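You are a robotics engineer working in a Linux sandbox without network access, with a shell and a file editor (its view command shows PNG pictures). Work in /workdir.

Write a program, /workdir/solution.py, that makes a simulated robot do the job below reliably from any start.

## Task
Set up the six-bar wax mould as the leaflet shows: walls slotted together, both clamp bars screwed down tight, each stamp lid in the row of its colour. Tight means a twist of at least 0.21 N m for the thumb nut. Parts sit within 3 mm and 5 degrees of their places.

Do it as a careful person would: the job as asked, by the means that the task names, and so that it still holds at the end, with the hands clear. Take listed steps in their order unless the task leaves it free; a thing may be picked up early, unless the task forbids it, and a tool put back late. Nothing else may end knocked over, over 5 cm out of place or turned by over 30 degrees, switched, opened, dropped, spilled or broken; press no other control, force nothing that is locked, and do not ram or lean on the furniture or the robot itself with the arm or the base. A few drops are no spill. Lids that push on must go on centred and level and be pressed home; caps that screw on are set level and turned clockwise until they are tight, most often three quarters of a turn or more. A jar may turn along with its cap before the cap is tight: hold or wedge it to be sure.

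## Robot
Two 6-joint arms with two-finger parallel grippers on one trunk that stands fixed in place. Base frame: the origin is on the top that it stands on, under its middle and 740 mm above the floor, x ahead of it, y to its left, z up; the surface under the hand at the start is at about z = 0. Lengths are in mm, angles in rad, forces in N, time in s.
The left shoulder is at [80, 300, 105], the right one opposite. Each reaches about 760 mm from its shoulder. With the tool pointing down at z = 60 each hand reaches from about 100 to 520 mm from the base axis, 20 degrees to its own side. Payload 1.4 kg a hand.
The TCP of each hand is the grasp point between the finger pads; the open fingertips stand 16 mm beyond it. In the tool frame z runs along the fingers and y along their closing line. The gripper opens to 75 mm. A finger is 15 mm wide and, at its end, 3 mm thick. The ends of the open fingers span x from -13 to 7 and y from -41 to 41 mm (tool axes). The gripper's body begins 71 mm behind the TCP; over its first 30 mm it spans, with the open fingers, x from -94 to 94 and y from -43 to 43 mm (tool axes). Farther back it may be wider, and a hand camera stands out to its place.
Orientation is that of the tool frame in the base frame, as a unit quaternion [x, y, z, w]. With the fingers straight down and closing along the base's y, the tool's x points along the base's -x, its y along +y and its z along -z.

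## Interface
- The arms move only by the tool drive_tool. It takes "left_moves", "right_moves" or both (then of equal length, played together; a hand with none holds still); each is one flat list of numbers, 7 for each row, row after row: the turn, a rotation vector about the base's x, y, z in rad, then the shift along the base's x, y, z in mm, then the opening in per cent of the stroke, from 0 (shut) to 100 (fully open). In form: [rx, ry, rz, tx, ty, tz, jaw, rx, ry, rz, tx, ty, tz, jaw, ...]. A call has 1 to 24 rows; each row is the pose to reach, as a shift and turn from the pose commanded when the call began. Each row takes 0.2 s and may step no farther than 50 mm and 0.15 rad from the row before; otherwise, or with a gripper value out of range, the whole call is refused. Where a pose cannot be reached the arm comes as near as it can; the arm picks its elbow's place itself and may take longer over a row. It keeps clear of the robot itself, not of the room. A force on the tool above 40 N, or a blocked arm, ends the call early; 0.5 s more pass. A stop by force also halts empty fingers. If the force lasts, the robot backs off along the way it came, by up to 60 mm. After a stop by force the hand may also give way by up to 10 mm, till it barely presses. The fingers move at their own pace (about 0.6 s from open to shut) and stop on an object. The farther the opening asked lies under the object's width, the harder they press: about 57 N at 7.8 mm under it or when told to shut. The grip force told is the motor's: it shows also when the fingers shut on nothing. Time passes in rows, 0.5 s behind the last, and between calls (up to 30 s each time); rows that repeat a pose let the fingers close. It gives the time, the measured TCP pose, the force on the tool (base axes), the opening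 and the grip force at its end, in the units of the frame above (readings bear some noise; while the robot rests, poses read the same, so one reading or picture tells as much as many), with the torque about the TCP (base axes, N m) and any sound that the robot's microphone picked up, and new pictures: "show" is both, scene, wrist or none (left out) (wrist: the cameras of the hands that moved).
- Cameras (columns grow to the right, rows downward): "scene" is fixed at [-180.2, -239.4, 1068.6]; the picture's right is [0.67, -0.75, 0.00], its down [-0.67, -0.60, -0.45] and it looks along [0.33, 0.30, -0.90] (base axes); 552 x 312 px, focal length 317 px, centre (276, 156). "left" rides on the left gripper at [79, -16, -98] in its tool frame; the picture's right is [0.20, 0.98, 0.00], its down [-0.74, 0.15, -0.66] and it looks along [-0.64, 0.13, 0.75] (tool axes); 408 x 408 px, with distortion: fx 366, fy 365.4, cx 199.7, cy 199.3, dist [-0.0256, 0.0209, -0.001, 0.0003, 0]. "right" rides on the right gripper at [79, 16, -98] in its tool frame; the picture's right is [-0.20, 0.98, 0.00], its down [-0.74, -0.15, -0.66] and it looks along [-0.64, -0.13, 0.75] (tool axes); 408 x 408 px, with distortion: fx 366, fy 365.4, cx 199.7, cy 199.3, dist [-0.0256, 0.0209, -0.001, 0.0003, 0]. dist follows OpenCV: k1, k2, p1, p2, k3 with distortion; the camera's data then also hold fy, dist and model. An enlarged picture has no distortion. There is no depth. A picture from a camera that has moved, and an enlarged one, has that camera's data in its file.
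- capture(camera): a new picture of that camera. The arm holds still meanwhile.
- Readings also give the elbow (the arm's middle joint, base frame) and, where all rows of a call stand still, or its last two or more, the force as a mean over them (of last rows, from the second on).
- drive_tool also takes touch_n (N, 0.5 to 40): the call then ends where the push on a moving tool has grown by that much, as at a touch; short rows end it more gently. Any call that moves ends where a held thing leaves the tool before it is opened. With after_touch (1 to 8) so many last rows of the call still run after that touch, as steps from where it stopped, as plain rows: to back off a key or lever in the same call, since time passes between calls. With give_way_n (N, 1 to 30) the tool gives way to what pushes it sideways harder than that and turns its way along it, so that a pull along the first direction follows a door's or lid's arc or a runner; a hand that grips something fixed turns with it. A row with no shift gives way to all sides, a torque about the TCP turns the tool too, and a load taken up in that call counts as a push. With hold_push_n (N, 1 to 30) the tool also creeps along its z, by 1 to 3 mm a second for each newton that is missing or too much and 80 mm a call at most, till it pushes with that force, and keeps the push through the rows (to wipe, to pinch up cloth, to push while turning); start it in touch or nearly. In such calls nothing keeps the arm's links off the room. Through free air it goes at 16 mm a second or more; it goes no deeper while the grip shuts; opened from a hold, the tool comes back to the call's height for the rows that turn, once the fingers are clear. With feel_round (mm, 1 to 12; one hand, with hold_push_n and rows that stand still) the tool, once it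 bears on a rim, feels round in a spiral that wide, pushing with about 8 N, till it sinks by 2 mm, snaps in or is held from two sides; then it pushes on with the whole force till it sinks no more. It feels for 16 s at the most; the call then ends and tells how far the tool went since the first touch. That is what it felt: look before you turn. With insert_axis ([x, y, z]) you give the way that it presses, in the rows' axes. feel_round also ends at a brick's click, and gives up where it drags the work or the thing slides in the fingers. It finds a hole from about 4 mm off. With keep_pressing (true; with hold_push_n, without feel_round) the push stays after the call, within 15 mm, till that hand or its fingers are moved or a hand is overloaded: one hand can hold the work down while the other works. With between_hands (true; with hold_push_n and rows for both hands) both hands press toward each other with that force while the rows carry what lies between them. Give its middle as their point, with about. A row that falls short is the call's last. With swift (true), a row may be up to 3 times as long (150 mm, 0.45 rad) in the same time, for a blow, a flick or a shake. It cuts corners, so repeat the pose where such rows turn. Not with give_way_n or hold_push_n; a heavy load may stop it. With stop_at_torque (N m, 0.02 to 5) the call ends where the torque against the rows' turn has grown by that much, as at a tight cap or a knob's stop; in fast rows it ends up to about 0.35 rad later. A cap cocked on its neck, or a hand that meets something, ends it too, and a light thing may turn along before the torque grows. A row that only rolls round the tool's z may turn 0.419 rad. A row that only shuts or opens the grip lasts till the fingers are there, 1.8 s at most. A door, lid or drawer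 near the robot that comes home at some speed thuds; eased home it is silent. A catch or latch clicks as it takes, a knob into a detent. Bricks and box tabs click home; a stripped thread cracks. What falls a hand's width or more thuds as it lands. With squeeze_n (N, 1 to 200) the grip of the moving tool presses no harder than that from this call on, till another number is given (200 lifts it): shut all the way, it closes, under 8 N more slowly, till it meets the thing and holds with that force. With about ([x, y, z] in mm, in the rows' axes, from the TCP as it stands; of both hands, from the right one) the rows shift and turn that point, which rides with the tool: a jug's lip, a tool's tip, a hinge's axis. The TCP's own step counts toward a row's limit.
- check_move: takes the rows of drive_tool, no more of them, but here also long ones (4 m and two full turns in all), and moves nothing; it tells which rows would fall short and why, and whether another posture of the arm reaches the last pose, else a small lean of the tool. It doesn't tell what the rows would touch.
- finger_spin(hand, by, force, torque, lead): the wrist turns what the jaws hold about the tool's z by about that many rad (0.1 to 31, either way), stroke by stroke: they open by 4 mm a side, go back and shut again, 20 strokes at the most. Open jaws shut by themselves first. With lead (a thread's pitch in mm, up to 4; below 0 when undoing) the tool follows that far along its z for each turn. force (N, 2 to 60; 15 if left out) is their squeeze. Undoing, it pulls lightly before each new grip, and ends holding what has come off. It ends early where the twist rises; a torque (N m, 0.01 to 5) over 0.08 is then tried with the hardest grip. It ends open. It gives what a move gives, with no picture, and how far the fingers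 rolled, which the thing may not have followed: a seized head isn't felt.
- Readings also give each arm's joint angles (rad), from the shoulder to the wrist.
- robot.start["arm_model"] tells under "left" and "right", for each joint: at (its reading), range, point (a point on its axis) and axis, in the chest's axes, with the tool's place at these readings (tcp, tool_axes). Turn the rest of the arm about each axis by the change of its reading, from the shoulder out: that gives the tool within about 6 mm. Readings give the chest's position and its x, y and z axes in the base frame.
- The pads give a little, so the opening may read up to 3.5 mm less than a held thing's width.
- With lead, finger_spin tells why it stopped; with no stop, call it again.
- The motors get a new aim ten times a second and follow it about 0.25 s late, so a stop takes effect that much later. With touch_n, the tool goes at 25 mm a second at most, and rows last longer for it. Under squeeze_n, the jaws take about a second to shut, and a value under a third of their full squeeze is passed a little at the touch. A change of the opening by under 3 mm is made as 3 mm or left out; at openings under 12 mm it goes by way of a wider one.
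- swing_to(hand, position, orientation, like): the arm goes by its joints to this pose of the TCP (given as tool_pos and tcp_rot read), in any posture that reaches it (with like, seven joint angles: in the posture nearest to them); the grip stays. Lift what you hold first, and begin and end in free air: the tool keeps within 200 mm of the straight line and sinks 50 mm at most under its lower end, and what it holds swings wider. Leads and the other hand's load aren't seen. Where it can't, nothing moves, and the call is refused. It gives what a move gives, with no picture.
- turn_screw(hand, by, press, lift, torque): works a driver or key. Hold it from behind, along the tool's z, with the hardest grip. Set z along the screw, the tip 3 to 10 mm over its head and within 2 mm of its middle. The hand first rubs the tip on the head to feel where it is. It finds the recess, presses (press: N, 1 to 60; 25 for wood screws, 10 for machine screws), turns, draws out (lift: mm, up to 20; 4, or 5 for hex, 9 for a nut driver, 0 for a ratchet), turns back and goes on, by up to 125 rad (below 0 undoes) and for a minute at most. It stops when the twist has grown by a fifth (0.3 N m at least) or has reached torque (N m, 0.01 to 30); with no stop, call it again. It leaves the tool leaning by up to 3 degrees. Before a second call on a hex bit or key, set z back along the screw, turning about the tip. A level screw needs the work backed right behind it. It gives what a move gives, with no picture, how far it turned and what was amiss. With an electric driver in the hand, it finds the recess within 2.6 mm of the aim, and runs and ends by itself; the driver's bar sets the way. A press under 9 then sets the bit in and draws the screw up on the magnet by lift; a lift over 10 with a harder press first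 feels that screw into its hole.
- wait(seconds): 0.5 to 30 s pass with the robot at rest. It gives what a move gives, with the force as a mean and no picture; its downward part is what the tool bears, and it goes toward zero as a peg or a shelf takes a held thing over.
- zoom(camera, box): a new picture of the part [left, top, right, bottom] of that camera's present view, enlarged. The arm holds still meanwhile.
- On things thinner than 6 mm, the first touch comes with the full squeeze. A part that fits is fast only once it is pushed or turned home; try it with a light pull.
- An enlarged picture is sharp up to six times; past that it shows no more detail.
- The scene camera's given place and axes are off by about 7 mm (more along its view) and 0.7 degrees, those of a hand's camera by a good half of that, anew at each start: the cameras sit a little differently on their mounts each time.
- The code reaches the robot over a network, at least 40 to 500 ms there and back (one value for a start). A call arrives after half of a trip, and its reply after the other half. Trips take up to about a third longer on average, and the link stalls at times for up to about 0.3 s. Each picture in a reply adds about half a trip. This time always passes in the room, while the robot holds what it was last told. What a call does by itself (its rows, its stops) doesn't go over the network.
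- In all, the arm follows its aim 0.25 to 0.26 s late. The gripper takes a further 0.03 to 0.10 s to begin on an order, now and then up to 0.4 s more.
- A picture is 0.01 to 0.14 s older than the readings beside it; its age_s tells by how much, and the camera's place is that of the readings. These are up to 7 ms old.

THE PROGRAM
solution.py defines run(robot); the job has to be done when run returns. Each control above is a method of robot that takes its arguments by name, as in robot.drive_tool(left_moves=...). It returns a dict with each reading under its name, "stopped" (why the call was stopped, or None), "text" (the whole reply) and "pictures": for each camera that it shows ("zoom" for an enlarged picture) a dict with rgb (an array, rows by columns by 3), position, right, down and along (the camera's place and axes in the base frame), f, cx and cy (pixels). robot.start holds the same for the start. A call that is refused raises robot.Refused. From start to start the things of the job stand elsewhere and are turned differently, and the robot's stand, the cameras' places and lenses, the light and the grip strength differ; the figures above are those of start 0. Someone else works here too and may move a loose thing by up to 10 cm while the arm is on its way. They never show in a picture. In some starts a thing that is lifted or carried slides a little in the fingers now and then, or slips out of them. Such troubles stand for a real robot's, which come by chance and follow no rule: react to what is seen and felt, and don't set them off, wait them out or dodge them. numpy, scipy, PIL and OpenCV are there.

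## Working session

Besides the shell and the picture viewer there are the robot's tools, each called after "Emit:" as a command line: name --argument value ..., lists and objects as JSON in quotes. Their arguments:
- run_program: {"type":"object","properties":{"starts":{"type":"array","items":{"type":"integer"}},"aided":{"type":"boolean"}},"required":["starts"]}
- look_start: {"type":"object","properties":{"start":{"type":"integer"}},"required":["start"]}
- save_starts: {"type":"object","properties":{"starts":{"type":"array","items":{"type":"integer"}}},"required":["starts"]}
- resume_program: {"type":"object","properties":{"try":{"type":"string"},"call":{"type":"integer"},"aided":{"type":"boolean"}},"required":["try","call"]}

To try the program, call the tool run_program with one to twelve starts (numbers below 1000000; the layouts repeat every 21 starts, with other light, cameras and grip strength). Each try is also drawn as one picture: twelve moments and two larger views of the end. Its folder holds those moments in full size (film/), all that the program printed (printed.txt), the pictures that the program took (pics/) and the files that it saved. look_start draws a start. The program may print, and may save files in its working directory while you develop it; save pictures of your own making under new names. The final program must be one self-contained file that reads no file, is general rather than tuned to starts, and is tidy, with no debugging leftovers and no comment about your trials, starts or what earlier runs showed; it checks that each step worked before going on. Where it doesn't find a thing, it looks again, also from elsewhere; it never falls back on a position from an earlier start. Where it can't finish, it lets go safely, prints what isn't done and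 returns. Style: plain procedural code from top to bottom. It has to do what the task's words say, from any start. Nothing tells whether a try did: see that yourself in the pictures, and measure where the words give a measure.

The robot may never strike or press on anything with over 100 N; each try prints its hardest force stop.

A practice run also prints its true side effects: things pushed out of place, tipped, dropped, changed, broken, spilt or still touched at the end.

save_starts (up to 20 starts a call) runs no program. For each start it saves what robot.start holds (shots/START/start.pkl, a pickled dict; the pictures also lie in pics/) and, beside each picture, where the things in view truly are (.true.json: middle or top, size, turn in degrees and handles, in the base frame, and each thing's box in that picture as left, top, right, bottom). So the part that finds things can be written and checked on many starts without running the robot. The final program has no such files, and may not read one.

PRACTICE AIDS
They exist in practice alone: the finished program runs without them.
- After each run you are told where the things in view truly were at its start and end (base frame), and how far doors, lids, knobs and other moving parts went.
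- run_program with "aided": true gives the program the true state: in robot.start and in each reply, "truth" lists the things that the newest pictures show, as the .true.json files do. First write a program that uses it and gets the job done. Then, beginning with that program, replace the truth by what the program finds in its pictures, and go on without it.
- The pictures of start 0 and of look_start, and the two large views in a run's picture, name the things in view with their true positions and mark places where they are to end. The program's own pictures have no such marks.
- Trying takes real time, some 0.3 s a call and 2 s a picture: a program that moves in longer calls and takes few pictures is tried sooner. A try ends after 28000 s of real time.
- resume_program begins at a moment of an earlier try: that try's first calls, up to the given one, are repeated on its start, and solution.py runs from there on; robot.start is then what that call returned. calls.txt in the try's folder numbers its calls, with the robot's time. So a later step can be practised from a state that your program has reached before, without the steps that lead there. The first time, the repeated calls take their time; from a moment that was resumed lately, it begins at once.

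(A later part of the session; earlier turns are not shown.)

Emit:
run_program --starts '[11]' --aided true

```text
start 11: the program ran to its end; ended at 2 s after 9 calls; force stops 0; side effects: none; picture: runs/004_start11/film.png
truly, at the start (base frame, mm): long mould wall middle [376.0, 212.0, 21.0], turned 0.0 degrees; long mould wall middle [376.0, 248.0, 21.0], turned 0.0 degrees; long mould wall middle [376.0, 284.0, 21.0], turned 0.0 degrees; short mould wall middle [346.0, 503.0, 14.0], turned -144.0 degrees; short mould wall middle [376.0, 356.0, 18.0], turned 0.0 degrees; short mould wall middle [376.0, 392.0, 18.0], turned 0.0 degrees; short mould wall middle [376.0, 428.0, 18.0], turned 0.0 degrees; clamp bar middle [109.0, 67.0, 6.0], turned -98.0 degrees; clamp bar middle [221.0, -10.0, 6.0], turned -103.0 degrees; stamp lid middle [498.0, -257.0, 16.0], turned -98.0 degrees; stamp lid middle [244.0, -432.0, 16.0], turned 156.0 degrees; stamp lid middle [486.0, -500.0, 16.0], turned -20.0 degrees; stamp lid middle [254.0, -243.0, 16.0], turned 14.0 degrees; stamp lid middle [407.0, -236.0, 16.0], turned -82.0 degrees; stamp lid middle [368.0, -369.0, 16.0], turned -42.0 degrees; thumb nut middle [116.0, -184.0, 9.0], turned 134.0 degrees
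truly, at the end (base frame, mm): long mould wall middle [376.0, 212.0, 21.0], turned 0.0 degrees; long mould wall middle [376.0, 248.0, 21.0], turned 0.0 degrees; long mould wall middle [376.0, 284.0, 21.0], turned 0.0 degrees; short mould wall middle [346.0, 503.0, 14.0], turned -144.0 degrees; short mould wall middle [376.0, 356.0, 18.0], turned 0.0 degrees; short mould wall middle [376.0, 392.0, 18.0], turned 0.0 degrees; short mould wall middle [376.0, 428.0, 18.0], turned 0.0 degrees; clamp bar middle [109.0, 67.0, 6.0], turned -98.0 degrees; clamp bar middle [221.0, -10.0, 6.0], turned -103.0 degrees; stamp lid middle [498.0, -257.0, 16.0], turned -98.0 degrees; stamp lid middle [244.0, -432.0, 16.0], turned 156.0 degrees; stamp lid middle [486.0, -500.0, 16.0], turned -20.0 degrees; stamp lid middle [254.0, -243.0, 16.0], turned 14.0 degrees; stamp lid middle [407.0, -236.0, 16.0], turned -82.0 degrees; stamp lid middle [368.0, -369.0, 16.0], turned -42.0 degrees; thumb nut middle [116.0, -184.0, 9.0], turned 134.0 degrees
30, 330, 125] (312, 552, 3) {'position': array([-204.5,  195. , 1517.6]), 'right': array([-0.231, -0.973,  0.   ]), 'down': array([-0.904 ,  0.2146, -0.3697]), 'along': array([ 0.3597, -0.0854, -0.9291]), 'f': 1407.6, 'cx': 328.5, 'cy': 413.8, 'age_s': 0.047} None
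[190, 30, 260, 85] (312, 552, 3) {'position': array([-204.5,  195. , 1517.6]), 'right': array([-0.231, -0.973,  0.   ]), 'down': array([-0.904 ,  0.2146, -0.3697]), 'along': array([ 0.3597, -0.0854, -0.9291]), 'f': 2431.4, 'cx': 565.3, 'cy': 714.8, 'age_s': 0.023} None
[255, 30, 325, 85] (312, 552, 3) {'position': array([-204.5,  195. , 1517.6]), 'right': array([-0.231, -0.973,  0.   ]), 'down': array([-0.904 ,  0.2146, -0.3697]), 'along': array([ 0.3597, -0.0854, -0.9291]), 'f': 2431.4, 'cx': 196.6, 'cy': 714.8, 'age_s': 0.045} None
[190, 70, 260, 125] (312, 552, 3) {'position': array([-204.5,  195. , 1517.6]), 'right': array([-0.231, -0.973,  0.   ]), 'down': array([-0.904 ,  0.2146, -0.3697]), 'along': array([ 0.3597, -0.0854, -0.9291]), 'f': 2431.4, 'cx': 565.3, 'cy': 487.9, 'age_s': 0.054} None
[255, 65, 325, 120] (312, 552, 3) {'position': array([-204.5,  195. , 1517.6]), 'right': array([-0.231, -0.973,  0.   ]), 'down': array([-0.904 ,  0.2146, -0.3697]), 'along': array([ 0.3597, -0.0854, -0.9291]), 'f': 2431.4, 'cx': 196.6, 'cy': 516.2, 'age_s': 0.03} None
[240, 110, 345, 190] (312, 552, 3) {'position': array([-204.5,  195. , 1517.6]), 'right': array([-0.231, -0.973,  0.   ]), 'down': array([-0.904 ,  0.2146, -0.3697]), 'along': array([ 0.3597, -0.0854, -0.9291]), 'f': 1671.6, 'cx': 211.7, 'cy': 179.4, 'age_s': 0.029} None
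[130, 120, 260, 230] (312, 552, 3) {'position': array([-204.5,  195. , 1517.6]), 'right': array([-0.231, -0.973,  0.   ]), 'down': array([-0.904 ,  0.2146, -0.3697]), 'along': array([ 0.3597, -0.0854, -0.9291]), 'f': 1215.7, 'cx': 505.7, 'cy': 102.1, 'age_s': 0.038} None
[330, 90, 430, 220] (312, 552, 3) {'position': array([-204.5,  195. , 1517.6]), 'right': array([-0.231, -0.973,  0.   ]), 'down': array([-0.904 ,  0.2146, -0.3697]), 'along': array([ 0.3597, -0.0854, -0.9291]), 'f': 1028.7, 'cx': 26.4, 'cy': 158.4, 'age_s': 0.037} None
[245, 180, 360, 240] (312, 552, 3) {'position': array([-204.5,  195. , 1517.6]), 'right': array([-0.231, -0.973,  0.   ]), 'down': array([-0.904 ,  0.2146, -0.3697]), 'along': array([ 0.3597, -0.0854, -0.9291]), 'f': 2057.3, 'cx': 148.8, 'cy': -103.2, 'age_s': 0.036} None
4.80 times; it has an f, cx and cy of its own
['Refused', 'start']
```

```bash
cd /workdir; ls runs/004_start11 runs/004_start11/pics; cat runs/004_start11/printed.txt | cut -c1-1500| head -3; cat > tmp/mm.py <<'E'
import sys,cv2,numpy as np
out=sys.argv[1]; cols=int(sys.argv[2]); sc=float(sys.argv[3]); fs=sys.argv[4:]
ims=[cv2.imread(f) for f in fs]
ims=[cv2.resize(i,None,fx=sc,fy=sc,interpolation=cv2.INTER_CUBIC if sc>1 else cv2.INTER_AREA) for i in ims]
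h=max(i.shape[0] for i in ims); w=max(i.shape[1] for i in ims)
rows=(len(ims)+cols-1)//cols
M=np.zeros((rows*h,cols*w,3),np.uint8)
for k,i in enumerate(ims):
    cv2.putText(i,fs[k].split('/')[-1][:-4],(3,12),0,0.45,(0,255,255),1)
    M[k//cols*h:k//cols*h+i.shape[0],k%cols*w:k%cols*w+i.shape[1]]=i
cv2.imwrite(out,M)
E
python3 tmp/mm.py tmp/a.png 2 1.6 $(ls runs/004_start11/pics/*zoom*.png | sed -n 2,5p); python3 tmp/mm.py tmp/b.png 2 1.6 $(ls runs/004_start11/pics/*zoom*.png | sed -n 6,9p)
```

```text
runs/004_start11:
calls.txt
film
film.png
pics
printed.txt
solution.py

runs/004_start11/pics:
000_left.json
000_left.png
000_right.json
000_right.png
000_scene.json
000_scene.png
001_zoom.json
001_zoom.png
002_zoom.json
002_zoom.png
003_zoom.json
003_zoom.png
004_zoom.json
004_zoom.png
005_zoom.json
005_zoom.png
006_zoom.json
006_zoom.png
007_zoom.json
007_zoom.png
008_zoom.json
008_zoom.png
009_zoom.json
009_zoom.png
[{"name": "long mould wall", "centre": [376.0, 212.0, 21.0], "size": [302.0, 8.0, 34.0], "yaw": 0.0, "tilt": 0, "foot_top_z": [4.0, 38.0]}, {"name": "long mould wall", "centre": [376.0, 248.0, 21.0], "size": [302.0, 8.0, 34.0], "yaw": 0.0, "tilt": 0, "foot_top_z": [4.0, 38.0]}, {"name": "long mould wall", "centre": [376.0, 284.0, 21.0], "size": [302.0, 8.0, 34.0], "yaw": 0.0, "tilt": 0, "foot_top_z": [4.0, 38.0]}, {"name": "short mould wall", "centre": [346.0, 503.0, 14.0], "size": [178.0, 8.0, 28.0], "yaw": -144.0, "tilt": 0, "foot_top_z": [0.0, 28.0]}, {"name": "short mould wall", "centre": [376.0, 356.0, 18.0], "size": [178.0, 8.0, 28.0], "yaw": 0.0, "tilt": 0, "foot_top_z": [4.0, 32.0]}, {"name": "short mould wall", "centre": [376.0, 392.0, 18.0], "size": [178.0, 8.0, 28.0], "yaw": 0.0, "tilt": 0, "foot_top_z": [4.0, 32.0]}, {"name": "short mould wall",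 "centre": [376.0, 428.0, 18.0], "size": [178.0, 8.0, 28.0], "yaw": 0.0, "tilt": 0, "foot_top_z": [4.0, 32.0]}, {"name": "clamp bar", "centre": [109.0, 67.0, 6.0], "size": [294.0, 20.0, 12.0], "yaw": -98.0, "tilt": 0, "foot_top_z": [0.0, 12.0]}, {"name": "clamp bar", "centre": [221.0, -10.0, 6.0], "size": [294.0, 20.0, 12.0], "yaw": -103.0, "tilt": 0, "foot_top_z": [0.0, 12.0]}, {"name": "stamp lid", "centre": [498.0, -257.0, 16.0], "size": [87.0, 60.0, 32.0], "yaw": -98.0, "tilt": 0, "foot_top_z": [0.0, 32.0]}, {"name": "stamp lid", "centre": [244.0, -432.0, 16.0], "size": [87.0, 60.0, 32.0], "yaw": 156.0, "tilt": 0, "foot
[190, 30, 330, 125] (312, 552, 3) {'position': array([-204.5,  195. , 1517.6]), 'right': array([-0.231, -0.973,  0.   ]), 'down': array([-0.904 ,  0.2146, -0.3697]), 'along': array([ 0.3597, -0.0854, -0.9291]), 'f': 1407.6, 'cx': 328.5, 'cy': 413.8, 'age_s': 0.047} None
[190, 30, 260, 85] (312, 552, 3) {'position': array([-204.5,  195. , 1517.6]), 'right': array([-0.231, -0.973,  0.   ]), 'down': array([-0.904 ,  0.2146, -0.3697]), 'along': array([ 0.3597, -0.0854, -0.9291]), 'f': 2431.4, 'cx': 565.3, 'cy': 714.8, 'age_s': 0.023} None
```

View /workdir/tmp/a.png

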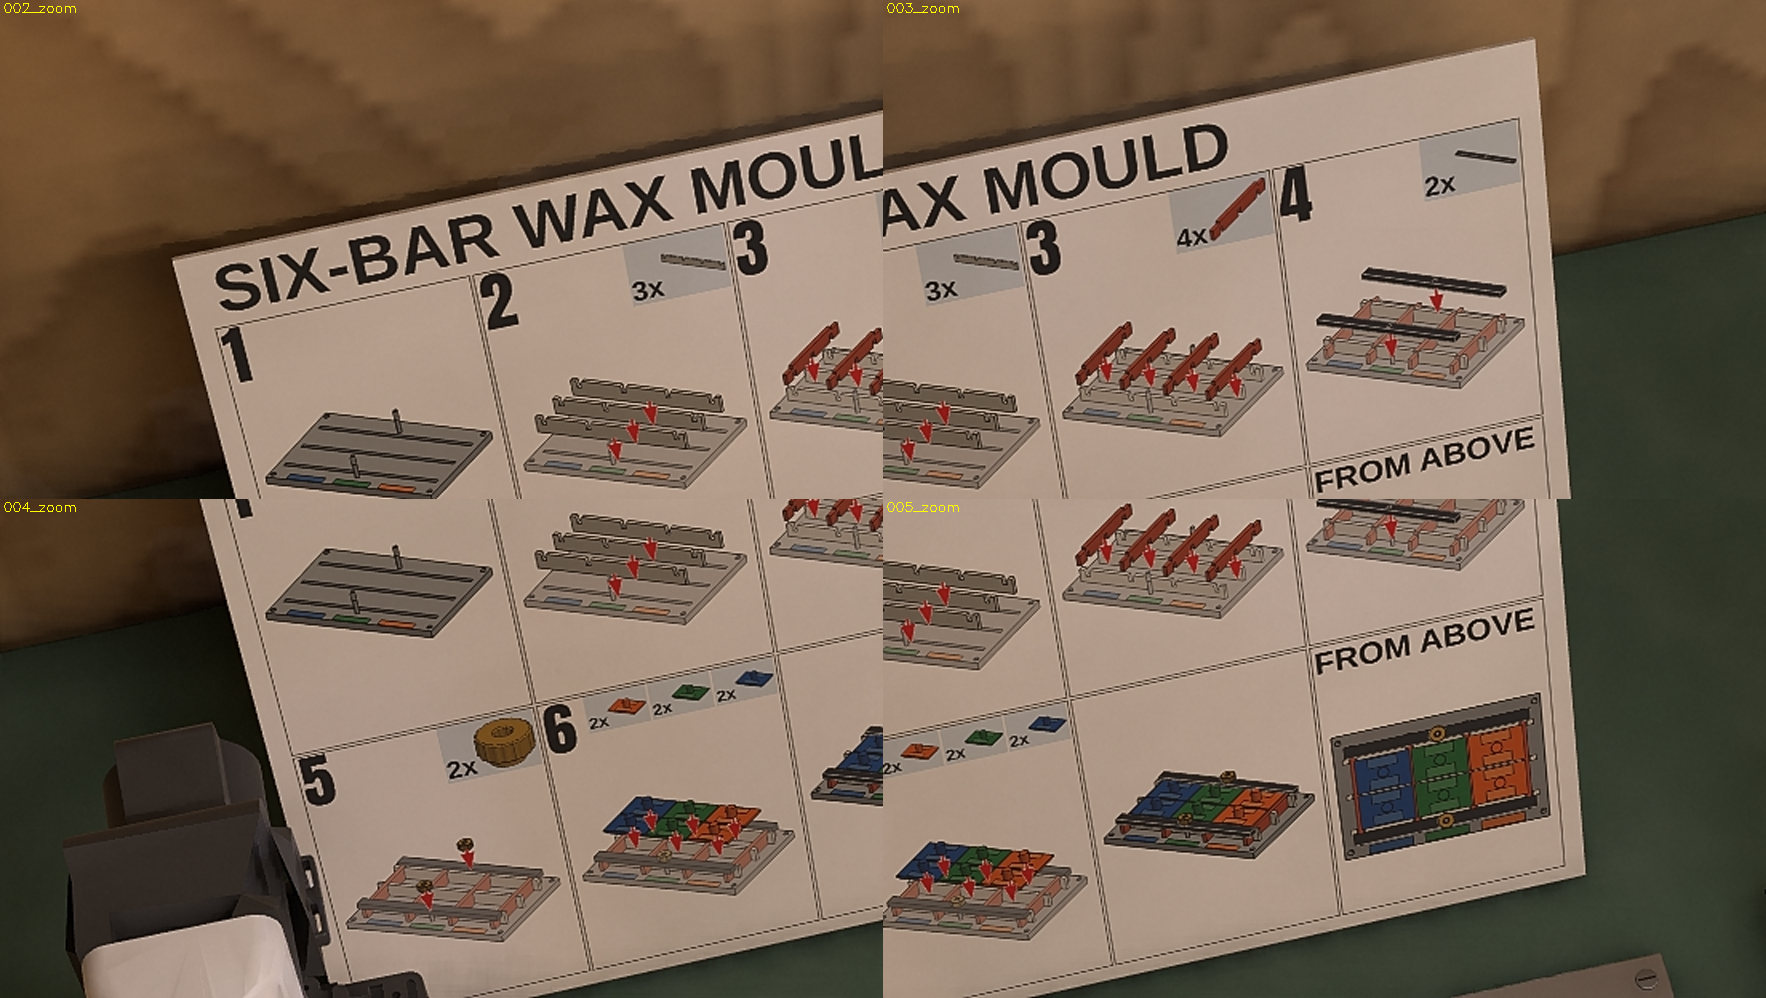

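View /workdir/tmp/b.png

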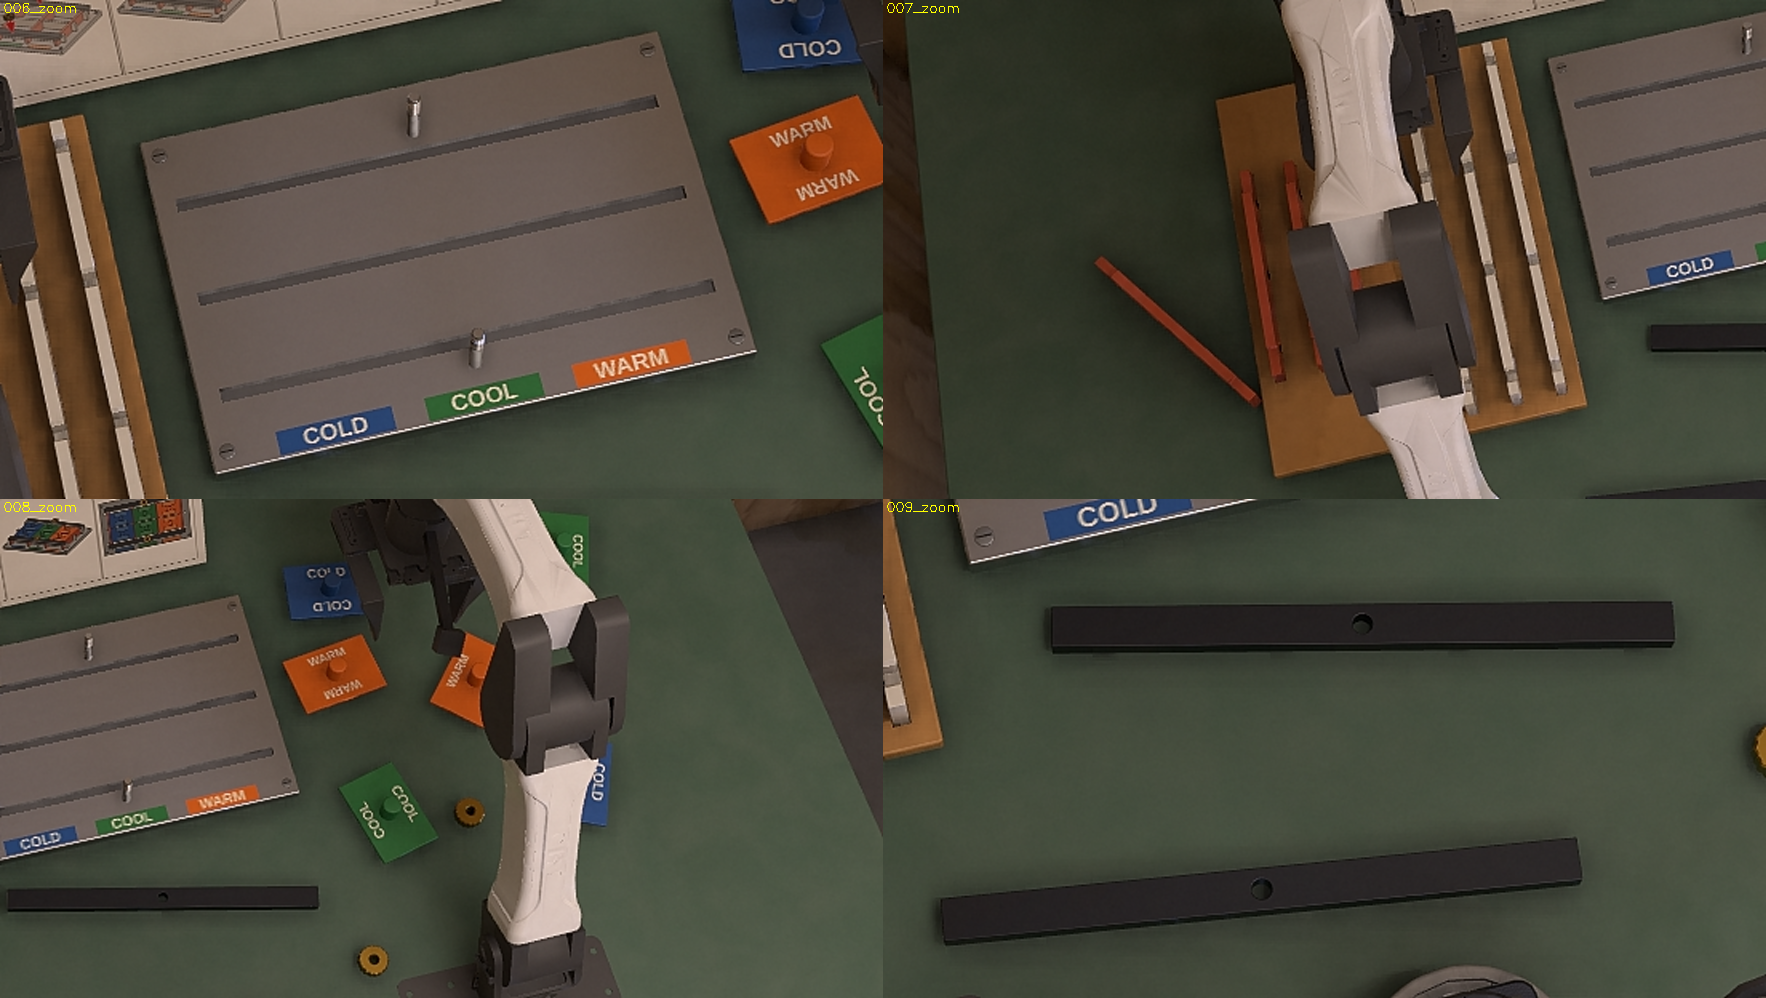

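View /workdir/runs/004_start11/film.png

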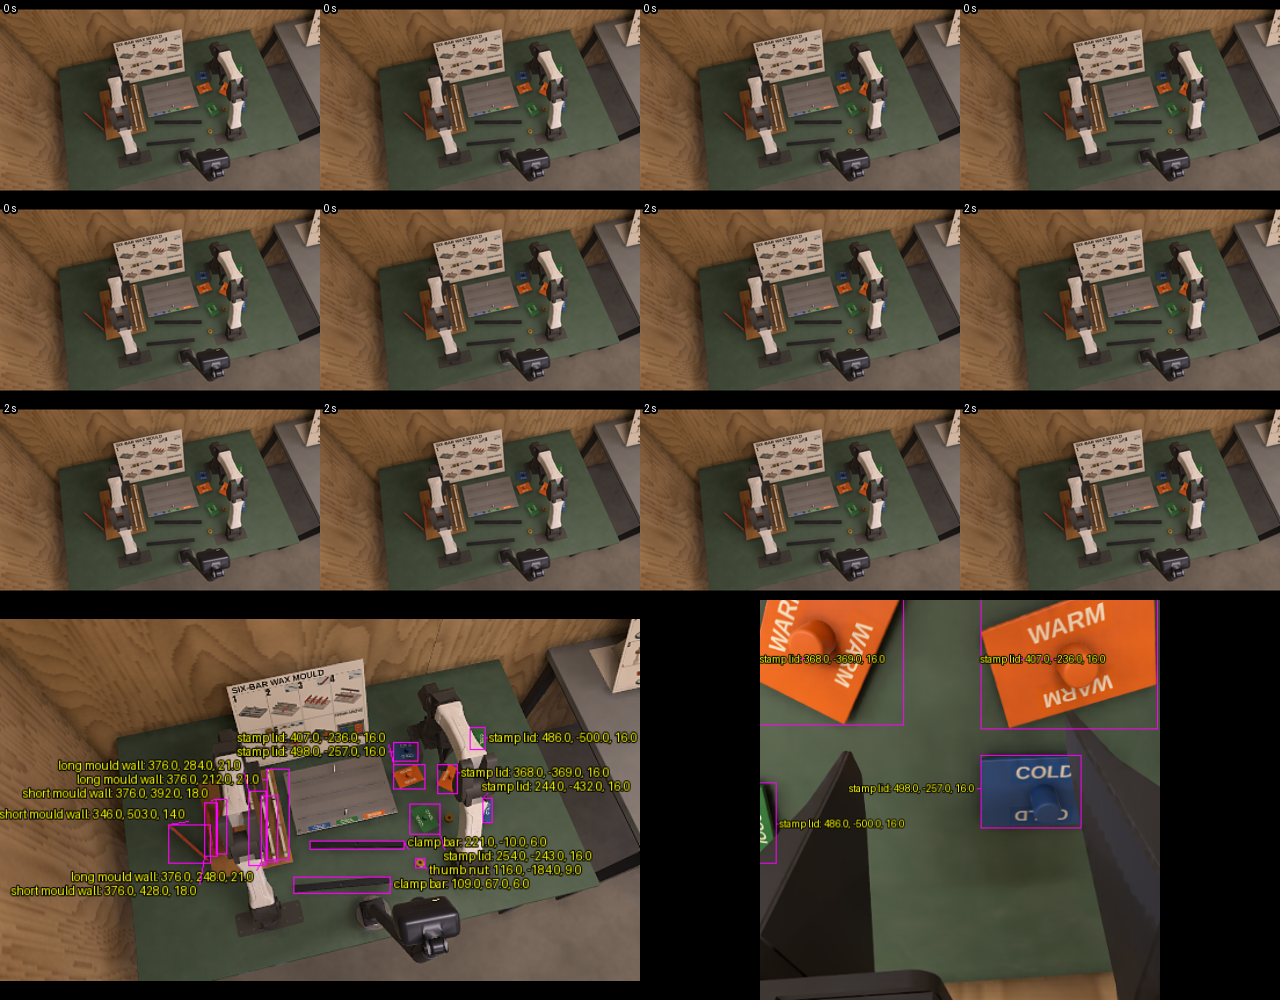

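```bash
cd /workdir; cat > tmp/kin.py <<'E'
import pickle, numpy as np
from scipy.spatial.transform import Rotation as R
np.set_printoptions(precision=2,suppress=True,linewidth=160)
def fk(m,q):
    T=np.eye(4)
    for i in range(7):
        a=np.array(m['axis'][i]);p=np.array(m['point'][i])
        if not a.any(): continue
        Q=R.from_rotvec(a/np.linalg.norm(a)*(q[i]-m['at'][i])).as_matrix()
        S=np.eye(4);S[:3,:3]=Q;S[:3,3]=p-Q@p
        T=T@S
    E=np.eye(4);E[:3,:3]=np.array(m['tool_axes']).T;E[:3,3]=m['tcp']
    return T@E,T
for s in [0,2,3]:
  d=pickle.load(open(f'shots/{s}/start.pkl','rb'))
  for h in ['left','right']:
    m=d['arm_model'][h]
    q0=[0,0,0,np.pi/2,np.pi/2,np.pi/2,0]
    T=np.eye(4); print(s,h)
    for i in range(7):
        a=np.array(m['axis'][i]);p=np.array(m['point'][i])
        if not a.any(): continue
        print('  ',i,T[:3,:3]@p+T[:3,3],T[:3,:3]@a)
        Q=R.from_rotvec(a/np.linalg.norm(a)*(q0[i]-m['at'][i])).as_matrix()
        S=np.eye(4);S[:3,:3]=Q;S[:3,3]=p-Q@p
        T=T@S
    print(fk(m,q0)[0])
E
python3 tmp/kin.py; cat runs/004_start11/calls.txt
```

```text
0 left
   0 [ 60.  300.  -40.9] [ 0.  0. -1.]
   1 [ 80.   299.99  -0.  ] [-0.  1.  0.]
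   3 [ 79.98 299.97 264.02] [-0.  1. -0.]
   4 [325.01 299.99 323.99] [-0.  1. -0.]
   5 [364.51 299.96 249.97] [ 1. -0. -0.]
   6 [325.03 300.03 214.68] [ 0. -0.  1.]
[[ -1.    -0.    -0.   280.98]
 [ -0.     1.     0.   299.96]
 [  0.     0.    -1.    83.7 ]
 [  0.     0.     0.     1.  ]]
0 right
   0 [  60.  -300.   -40.9] [0. 0. 1.]
   1 [  80.   -299.96    0.  ] [0. 1. 0.]
   3 [  80.01 -299.97  263.99] [0. 1. 0.]
   4 [ 325.02 -299.95  324.06] [0. 1. 0.]
   5 [ 364.53 -300.04  250.05] [-1.  0.  0.]
   6 [ 325.01 -300.01  214.72] [-0.  0. -1.]
[[  -1.      0.     -0.    281.  ]
 [   0.      1.      0.   -300.03]
 [   0.      0.     -1.     83.71]
 [   0.      0.      0.      1.  ]]
2 left
   0 [ 60.  300.  -40.9] [ 0.  0. -1.]
   1 [ 80.02 299.98   0.  ] [-0.  1.  0.]
   3 [ 79.98 299.92 264.06] [-0.  1. -0.]
   4 [325.01 300.   324.06] [-0.  1. -0.]
   5 [364.47 299.98 250.03] [ 1. -0.  0.]
   6 [324.97 300.02 214.75] [-0. -0.  1.]
[[ -1.     0.     0.   281.07]
 [  0.     1.     0.   300.06]
 [ -0.     0.    -1.    83.73]
 [  0.     0.     0.     1.  ]]
2 right
   0 [  60.  -300.   -40.9] [0. 0. 1.]
   1 [  80. -300.    0.] [0. 1. 0.]
   3 [  79.94 -299.95  264.04] [0. 1. 0.]
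   4 [ 324.95 -299.96  324.03] [0. 1. 0.]
   5 [ 364.5  -300.03  250.04] [-1.  0. -0.]
   6 [ 325.   -300.03  214.79] [ 0.  0. -1.]
[[  -1.      0.      0.    280.96]
 [   0.      1.      0.   -300.04]
 [  -0.     -0.     -1.     83.76]
 [   0.      0.      0.      1.  ]]
3 left
   0 [ 60.  300.  -40.9] [ 0.  0. -1.]
   1 [ 79.98 299.92   0.  ] [0. 1. 0.]
   3 [ 79.97 299.97 264.  ] [0. 1. 0.]
   4 [324.96 299.97 324.1 ] [0. 1. 0.]
   5 [364.51 300.   250.02] [ 1. -0. -0.]
   6 [325.   300.01 214.79] [-0.  0.  1.]
[[ -1.     0.     0.   280.98]
 [  0.     1.    -0.   300.01]
 [  0.    -0.    -1.    83.76]
 [  0.     0.     0.     1.  ]]
3 right
   0 [  60.  -300.   -40.9] [0. 0. 1.]
   1 [  80.   -299.96    0.  ] [0. 1. 0.]
   3 [  80.02 -299.97  263.99] [0. 1. 0.]
   4 [ 325.02 -299.94  324.05] [0. 1. 0.]
   5 [ 364.53 -300.04  249.99] [-1.  0.  0.]
   6 [ 324.96 -300.01  214.71] [-0. -0. -1.]
[[  -1.      0.     -0.    280.97]
 [   0.      1.     -0.   -299.96]
 [   0.     -0.     -1.     83.68]
 [   0.      0.      0.      1.  ]]
1 0.1 s zoom
2 0.3 s zoom
3 0.5 s zoom
4 0.7 s zoom
5 0.9 s zoom
6 1.1 s zoom
7 1.3 s zoom
8 1.5 s zoom
9 1.7 s zoom
```

```bash
cd /workdir; cat > tmp/bp.py <<'E'
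import json,numpy as np
np.set_printoptions(precision=1,suppress=True,linewidth=160)
def bp(c,u,v,z):
    d=np.array(c['right'])*(u-c['cx'])/c['f']+np.array(c['down'])*(v-c['cy'])/c['f']+np.array(c['along'])
    p=np.array(c['position']);return p+d*(z-p[2])/d[2]
c=json.load(open('runs/004_start11/pics/006_zoom.json'))
for n,(u,v),z in [('c1',(141,143),12),('c2',(657,32),12),('c3',(756,350),12),('c4',(215,471),12),('g1a',(177,206),12),('g1b',(657,101),12),('g2a',(199,300),12),('g2b',(686,192),12),('g3a',(220,395),12),('g3b',(714,286),12),('stud1',(414,132),12),('stud2',(476,362),12)]:
    print(n,bp(c,u/1.6,v/1.6,z))
c=json.load(open('runs/004_start11/pics/007_zoom.json'))
for n,(u,v),z in [('r1',(1216,100),10),('r2',(1507,39),10),('r3',(1586,403),10),('r4',(1274,473),10),('w',(1487,42),38),('w',(1561,385),38)]:
    print(n,bp(c,(u-883)/1.6,v/1.6,z))
E
python3 tmp/bp.py
```

```text
c1 [500.1 153.6  12. ]
c2 [ 500.3 -178.4   12. ]
c3 [ 281.  -177.7   12. ]
c4 [281.6 154.6  12. ]
g1a [453.3 140.8  12. ]
g1b [ 454.  -165.2   12. ]
g2a [389.7 140.8  12. ]
g2b [ 390.3 -165.6   12. ]
g3a [327.3 141.5  12. ]
g3b [ 326.5 -164.8   12. ]
stud1 [468.3 -12.7  12. ]
stud2 [312.4 -12.3  12. ]
r1 [528.2 434.7  10. ]
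r2 [527.2 184.1  10. ]
r3 [199.1 185.9  10. ]
r4 [200.6 436.   10. ]
w [514.8 201.2  38. ]
w [210.3 202.1  38. ]
```

```bash
cd /workdir; mkdir -p dev; cat > dev/base.py <<'E'
import numpy as np, pickle, os
from scipy.spatial.transform import Rotation as Rot
np.set_printoptions(precision=2,suppress=True,linewidth=170)
def rv(v): return Rot.from_rotvec(v).as_matrix()
def vr(M): return Rot.from_matrix(M).as_rotvec()
DOWN=np.diag([-1.,1,-1])
def att(head,tilt=0,roll=0):
    return rv([0,0,np.radians(head)])@rv([np.radians(roll),0,0])@rv([0,-np.radians(tilt),0])@DOWN
def ik(hand,p,M):
    s=1 if hand=='left' else -1
    W=np.asarray(p,float)-44*M[:,0]-166.3*M[:,2]-[60,300*s,105]
    a=np.arctan2(W[1],W[0]); er=np.array([np.cos(a),np.sin(a),0]); et=np.array([-np.sin(a),np.cos(a),0])
    z=M[:,2]; lean=np.arctan2(z@er,-z[2]); side=np.arcsin(z@et)
    r=np.hypot(W[0],W[1])-74*np.sin(lean)-20; h=W[2]+74*np.cos(lean)
    d=np.hypot(r,h)
    if d>516: return None,516-d
    up=np.arctan2(h,r)+np.arccos(np.clip((264**2+d*d-252.24**2)/(2*264*d),-1,1))
    fo=np.arctan2(h-264*np.sin(up),r-264*np.cos(up))
    q2=np.pi/2-up; q4=np.pi/2+0.2402-fo-q2; q5=np.pi-lean-q2-q4
    f0=er*np.cos(lean)+np.array([0,0,np.sin(lean)])
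    roll=np.arctan2((-M[:,0])@np.cross(-z,f0),(-M[:,0])@f0)
    return np.array([-s*a,q2,0,q4,q5,np.pi/2+s*side,s*roll]),516-d
class Dev:
    def __init__(s,robot):
        s.r=robot; s.log=[('start',{},robot.start)]; s.last=dict(robot.start)
        s.jaw={'left':100,'right':100}
    def call(s,name,**k):
        o=getattr(s.r,name)(**k); s.log.append((name,k,o))
        for a,b in o.items():
            if b is not None: s.last[a]=b
        if o.get('stopped'): print(len(s.log)-1,'STOPPED',o['stopped'])
        return o
    def pose(s,h): return np.array(s.last[h+'_tool_pos']),Rot.from_quat(s.last[h+'_tcp_rot']).as_matrix()
    def rel(s,h,dp,dr=(0,0,0),jaw=None,step=40,rstep=0.13,hold=0,**k):
        if jaw is not None: s.jaw[h]=jaw
        dp=np.array(dp,float);dr=np.array(dr,float)
        n=int(max(1,np.ceil(np.linalg.norm(dp)/step),np.ceil(np.linalg.norm(dr)/rstep)))
        rows=[]
        for i in list(range(1,n+1))+[n]*hold: rows+=list(dr*i/n)+list(dp*i/n)+[s.jaw[h]]
        k.setdefault('show','none')
        return s.call('drive_tool',**{h+'_moves':[float(x) for x in rows]},**k)
    def go(s,h,p,M,n=1,**k):
        for i in range(n):
            a,A=s.pose(h); s.rel(h,np.array(p)-a,vr(M@A.T),**k)
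            a,A=s.pose(h); print(len(s.log)-1,h,'err',a-p,np.degrees(vr(A@M.T)),'F',s.last[h+'_wrist_force'],'q',s.last[h+'_joint angles'])
    def save(s,f='log.pkl'): pickle.dump(s.log,open(f,'wb'))
if __name__=='__main__':
    print(ik('left',[397.2, 294.9, 108.9],Rot.from_quat([-0.001, 1.0, -0.003, -0.008]).as_matrix()))
    for s in (2,3):
        d=pickle.load(open(f'/workdir/shots/{s}/start.pkl','rb'))
        for h in ('left','right'):
            print(ik(h,d[h+'_tool_pos'],Rot.from_quat(d[h+'_tcp_rot']).as_matrix()),d[h+'_joint angles'],d[h+'_tcp_rot'])
    for p,hd,t in [((380,300,200),0,0),((380,300,200),0,-10),((380,300,200),0,10),((300,300,200),0,0),((350,300,250),0,0),((463,0,70),-90,25),((463,0,30),-90,20),((478,0,55),-36,30)]:
        print(p,hd,t,ik('left',p,att(hd,t)))
E
python3 dev/base.py
```

```text
(array([0.01, 0.44, 0.  , 1.35, 1.37, 1.56, 0.01]), np.float64(77.20851688950091))
(array([-1.05,  0.39,  0.  ,  1.42,  1.32,  1.58, -1.05]), np.float64(86.90729902560662)) [-1.054, 0.387, 0.0, 1.421, 1.323, 1.583, -1.049] [-0.003, 1.0, 0.008, -0.003]
(array([0.01, 0.46, 0.  , 1.29, 1.42, 1.56, 0.01]), np.float64(69.1087456386179)) [0.01, 0.457, 0.0, 1.288, 1.424, 1.562, 0.01] [0.0, 1.0, 0.004, -0.014]
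(array([-1.02,  0.03,  0.  ,  1.82,  1.31,  1.58, -1.02]), np.float64(152.67333941911113)) [-1.021, 0.028, 0.0, 1.82, 1.306, 1.581, -1.014] [-0.003, 1.0, -0.003, -0.008]
(array([0.01, 0.46, 0.  , 1.28, 1.43, 1.56, 0.01]), np.float64(68.45912961380407)) [0.007, 0.459, 0.0, 1.286, 1.422, 1.566, 0.012] [0.003, 1.0, 0.003, -0.014]
(380, 300, 200) 0 0 (array([-0.  ,  0.43,  0.  ,  0.99,  1.72,  1.57,  0.  ]), np.float64(35.62297099049374))
(380, 300, 200) 0 -10 (array([-0.  ,  0.65,  0.  ,  0.69,  1.97,  1.57,  0.  ]), np.float64(12.758231314685986))
(380, 300, 200) 0 10 (array([-0.  ,  0.24,  0.  ,  1.23,  1.49,  1.57,  0.  ]), np.float64(62.03691034614036))
(300, 300, 200) 0 0 (array([-0.  ,  0.08,  0.  ,  1.44,  1.62,  1.57,  0.  ]), np.float64(89.24235214820106))
(350, 300, 250) 0 0 (array([-0.  ,  0.42,  0.  ,  0.79,  1.94,  1.57,  0.  ]), np.float64(18.95665178980613))
(463, 0, 70) -90 25 (array([ 0.59,  0.83,  0.  ,  0.86,  1.19,  1.21, -0.93]), np.float64(24.484201899729385))
(463, 0, 30) -90 20 (array([ 0.61,  0.89,  0.  ,  0.9 ,  1.14,  1.29, -0.93]), np.float64(27.82390410082138))
(478, 0, 55) -36 30 (array([ 0.62,  0.66,  0.  ,  1.26,  0.69,  1.57, -0.01]), np.float64(65.9226153407858))
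```

```bash
cd /workdir; cat > solution.py <<'E'
import sys,os; sys.path.insert(0,'/workdir/dev')
from base import *
def run(robot):
    print(os.getcwd())
    d=Dev(robot)
    try:
        d.go('left',[380,300,150],att(0,0),n=2,jaw=0)
        d.call('capture',camera='left')
        d.go('right',[330,-130,150],att(60,0),n=2,jaw=0)
        d.call('capture',camera='right')
        d.go('right',[370,-60,120],att(90,0),n=2,jaw=100)
        d.call('capture',camera='right')
        d.call('zoom',camera='right',box=[100,0,300,200])
        d.go('left',[376,200,120],att(-90,0),n=2,jaw=100)
        d.call('capture',camera='left')
        d.call('zoom',camera='left',box=[100,0,300,200])
        d.go('left',[376,330,110],att(-90,0),n=2,jaw=100)
        d.call('capture',camera='left')
        d.call('zoom',camera='left',box=[100,0,300,200])
        d.go('left',[376,480,100],att(-80,10),n=2,jaw=100)
        d.call('capture',camera='left')
        d.call('zoom',camera='left',box=[100,0,300,200])
        d.call('zoom',camera='scene',box=[130,90,280,230])
        print(d.log[-4][2]['text'])
        print(d.log[-4][2].keys())
    finally: d.save()
E
```

```text
(no output)
```

Emit:
run_program --starts '[11]' --aided true

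```text
start 11: the program ran to its end; ended at 18 s after 23 calls; force stops 0; side effects: none; picture: runs/005_start11/film.png
truly, at the start (base frame, mm): long mould wall middle [376.0, 212.0, 21.0], turned 0.0 degrees; long mould wall middle [376.0, 248.0, 21.0], turned 0.0 degrees; long mould wall middle [376.0, 284.0, 21.0], turned 0.0 degrees; short mould wall middle [346.0, 503.0, 14.0], turned -144.0 degrees; short mould wall middle [376.0, 356.0, 18.0], turned 0.0 degrees; short mould wall middle [376.0, 392.0, 18.0], turned 0.0 degrees; short mould wall middle [376.0, 428.0, 18.0], turned 0.0 degrees; clamp bar middle [109.0, 67.0, 6.0], turned -98.0 degrees; clamp bar middle [221.0, -10.0, 6.0], turned -103.0 degrees; stamp lid middle [498.0, -257.0, 16.0], turned -98.0 degrees; stamp lid middle [244.0, -432.0, 16.0], turned 156.0 degrees; stamp lid middle [486.0, -500.0, 16.0], turned -20.0 degrees; stamp lid middle [254.0, -243.0, 16.0], turned 14.0 degrees; stamp lid middle [407.0, -236.0, 16.0], turned -82.0 degrees; stamp lid middle [368.0, -369.0, 16.0], turned -42.0 degrees; thumb nut middle [116.0, -184.0, 9.0], turned 134.0 degrees
truly, at the end (base frame, mm): long mould wall middle [376.0, 212.0, 21.0], turned 0.0 degrees; long mould wall middle [376.0, 248.0, 21.0], turned 0.0 degrees; long mould wall middle [376.0, 284.0, 21.0], turned 0.0 degrees; short mould wall middle [346.0, 503.0, 14.0], turned -144.0 degrees; short mould wall middle [376.0, 356.0, 18.0], turned 0.0 degrees; short mould wall middle [376.0, 392.0, 18.0], turned 0.0 degrees; short mould wall middle [376.0, 428.0, 18.0], turned 0.0 degrees; clamp bar middle [109.0, 67.0, 6.0], turned -98.0 degrees; clamp bar middle [221.0, -10.0, 6.0], turned -103.0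 degrees; stamp lid middle [498.0, -257.0, 16.0], turned -98.0 degrees; stamp lid middle [244.0, -432.0, 16.0], turned 156.0 degrees; stamp lid middle [486.0, -500.0, 16.0], turned -20.0 degrees; stamp lid middle [254.0, -243.0, 16.0], turned 14.0 degrees; stamp lid middle [407.0, -236.0, 16.0], turned -82.0 degrees; stamp lid middle [368.0, -369.0, 16.0], turned -42.0 degrees; thumb nut middle [116.0, -184.0, 9.0], turned 134.0 degrees
rr [-1.3  0.9 -1.6] [-0.34  0.46 -0.23] F [2.5, -1.4, -0.4] q [-0.005, 0.37, 0.0, 1.293, 1.487, 1.566, -0.009]
4 right err [-0.9  0.4 -5.6] [-0.42  0.95 -0.82] F [-3.5, -2.2, -4.1] q [0.618, 0.358, 0.0, 1.326, 1.475, 1.566, -0.415]
5 right err [ 0.4  0.  -1.3] [0.03 0.41 0.26] F [-0.4, 0.4, -2.0] q [0.618, 0.347, 0.0, 1.319, 1.478, 1.567, -0.435]
7 right err [-1.  -2.4  9.4] [ 1.3  -1.3  -0.32] F [-6.2, -5.9, -3.6] q [0.738, 0.569, 0.0, 1.07, 1.47, 1.569, -0.827]
8 right err [ 0.4  0.3 -1.3] [0.   0.16 0.08] F [-5.0, -4.8, -2.7] q [0.742, 0.613, 0.0, 1.045, 1.484, 1.569, -0.833]
11 left err [0.3 2.5 5.5] [-0.65 -0.    0.81] F [3.1, -1.0, 0.7] q [0.414, 0.283, 0.0, 1.496, 1.358, 1.56, -1.143]
12 left err [-0.2 -0.5  1.1] [-0.57 -0.08 -0.16] F [2.8, -0.7, 0.8] q [0.426, 0.283, 0.0, 1.515, 1.339, 1.564, -1.147]
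15 left err [-0.8 -1.5 -2.3] [ 0.08  0.24 -0.49] F [-0.6, -0.6, -1.3] q [0.049, 0.169, 0.0, 1.71, 1.265, 1.573, -1.531]
16 left err [-0.7 -1.  -1.2] [ 0.08 -0.08 -0.49] F [0.7, 0.2, -0.3] q [0.049, 0.164, 0.0, 1.71, 1.264, 1.573, -1.531]
19 left err [-2.2  1.   5.2] [ 0.75 -0.49  0.4 ] F [-4.8, -3.7, -2.5] q [-0.48, 0.332, 0.0, 1.496, 1.351, 1.414, -1.873]
20 left err [-0.2  0.5 -0.4] [-0.02  0.01  0.34] F [-2.5, -2.2, -2.2] q [-0.482, 0.353, 0.0, 1.491, 1.351, 1.403, -1.876]
time_s: 17.7
left_tool_pos: [375.8, 480.5, 99.6]
left_tcp_rot: [0.638, 0.765, -0.056, 0.067]
left_wrist_force: [-2.5, -2.2, -2.2]
left_moment: [0.07, 0.03, 0.05]
left_opening: 75.0
left_grasp_force: 0.1
left_joint angles: [-0.482, 0.353, 0.0, 1.491, 1.351, 1.403, -1.876]
left_elbow: [158.0, 351.1, 353.0]
right_tool_pos: [370.4, -58.7, 119.0]
right_tcp_rot: [0.708, -0.706, -0.001, 0.0]
right_wrist_force: [-2.8, -4.1, -2.5]
right_moment: [0.09, -0.01, -0.03]
right_opening: 75.0
right_grasp_force: 0.0
right_joint angles: [0.742, 0.614, 0.0, 1.044, 1.484, 1.569, -0.833]
right_elbow: [186.9, -183.9, 321.1]
left joints allow a turn about the tool's z of: [0.0, -4.014]
chest position: [0.1, 0.1, 104.8]
chest axes: [[1.0, 0.0, 0.0], [0.0, 1.0, 0.0], [0.0, 0.0, 1.0]]
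dict_keys(['stopped', 'text', 'time_s', 'left_tool_pos', 'left_tcp_rot', 'left_wrist_force', 'left_moment', 'left_opening', 'left_grasp_force', 'left_joint angles', 'left_elbow', 'right_tool_pos', 'right_tcp_rot', 'right_wrist_force', 'right_moment', 'right_opening', 'right_grasp_force', 'right_joint angles', 'right_elbow', "left joints allow a turn about the tool's z of", 'chest position', 'chest axes', 'truth', 'pictures'])
```

```bash
cd /workdir; head -3 runs/005_start11/printed.txt; ls runs/005_start11 runs/005_start11/pics; python3 tmp/mm.py tmp/a.png 4 1.15 $(ls runs/005_start11/pics/*.png | sed -n 4,14p)
```

```text
/workdir/runs/005_start11
1 left err [ 1.3 -2.9 -5. ] [-0.23  0.46  0.23] F [4.4, 0.6, 1.3] q [0.005, 0.379, 0.0, 1.297, 1.477, 1.567, 0.009]
2 left err [-1.3  0.9 -1.6] [-0.34  0.46 -0.23] F [2.5, -1.4, -0.4] q [-0.005, 0.37, 0.0, 1.293, 1.487, 1.566, -0.009]
runs/005_start11:
calls.txt
film
film.png
log.pkl
pics
printed.txt
solution.py

runs/005_start11/pics:
000_left.json
000_left.png
000_right.json
000_right.png
000_scene.json
000_scene.png
003_left.json
003_left.png
007_right.json
007_right.png
010_right.json
010_right.png
011_zoom.json
011_zoom.png
015_left.json
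015_left.png
016_zoom.json
016_zoom.png
019_left.json
019_left.png
020_zoom.json
020_zoom.png
024_left.json
024_left.png
025_zoom.json
025_zoom.png
026_zoom.json
026_zoom.png
```

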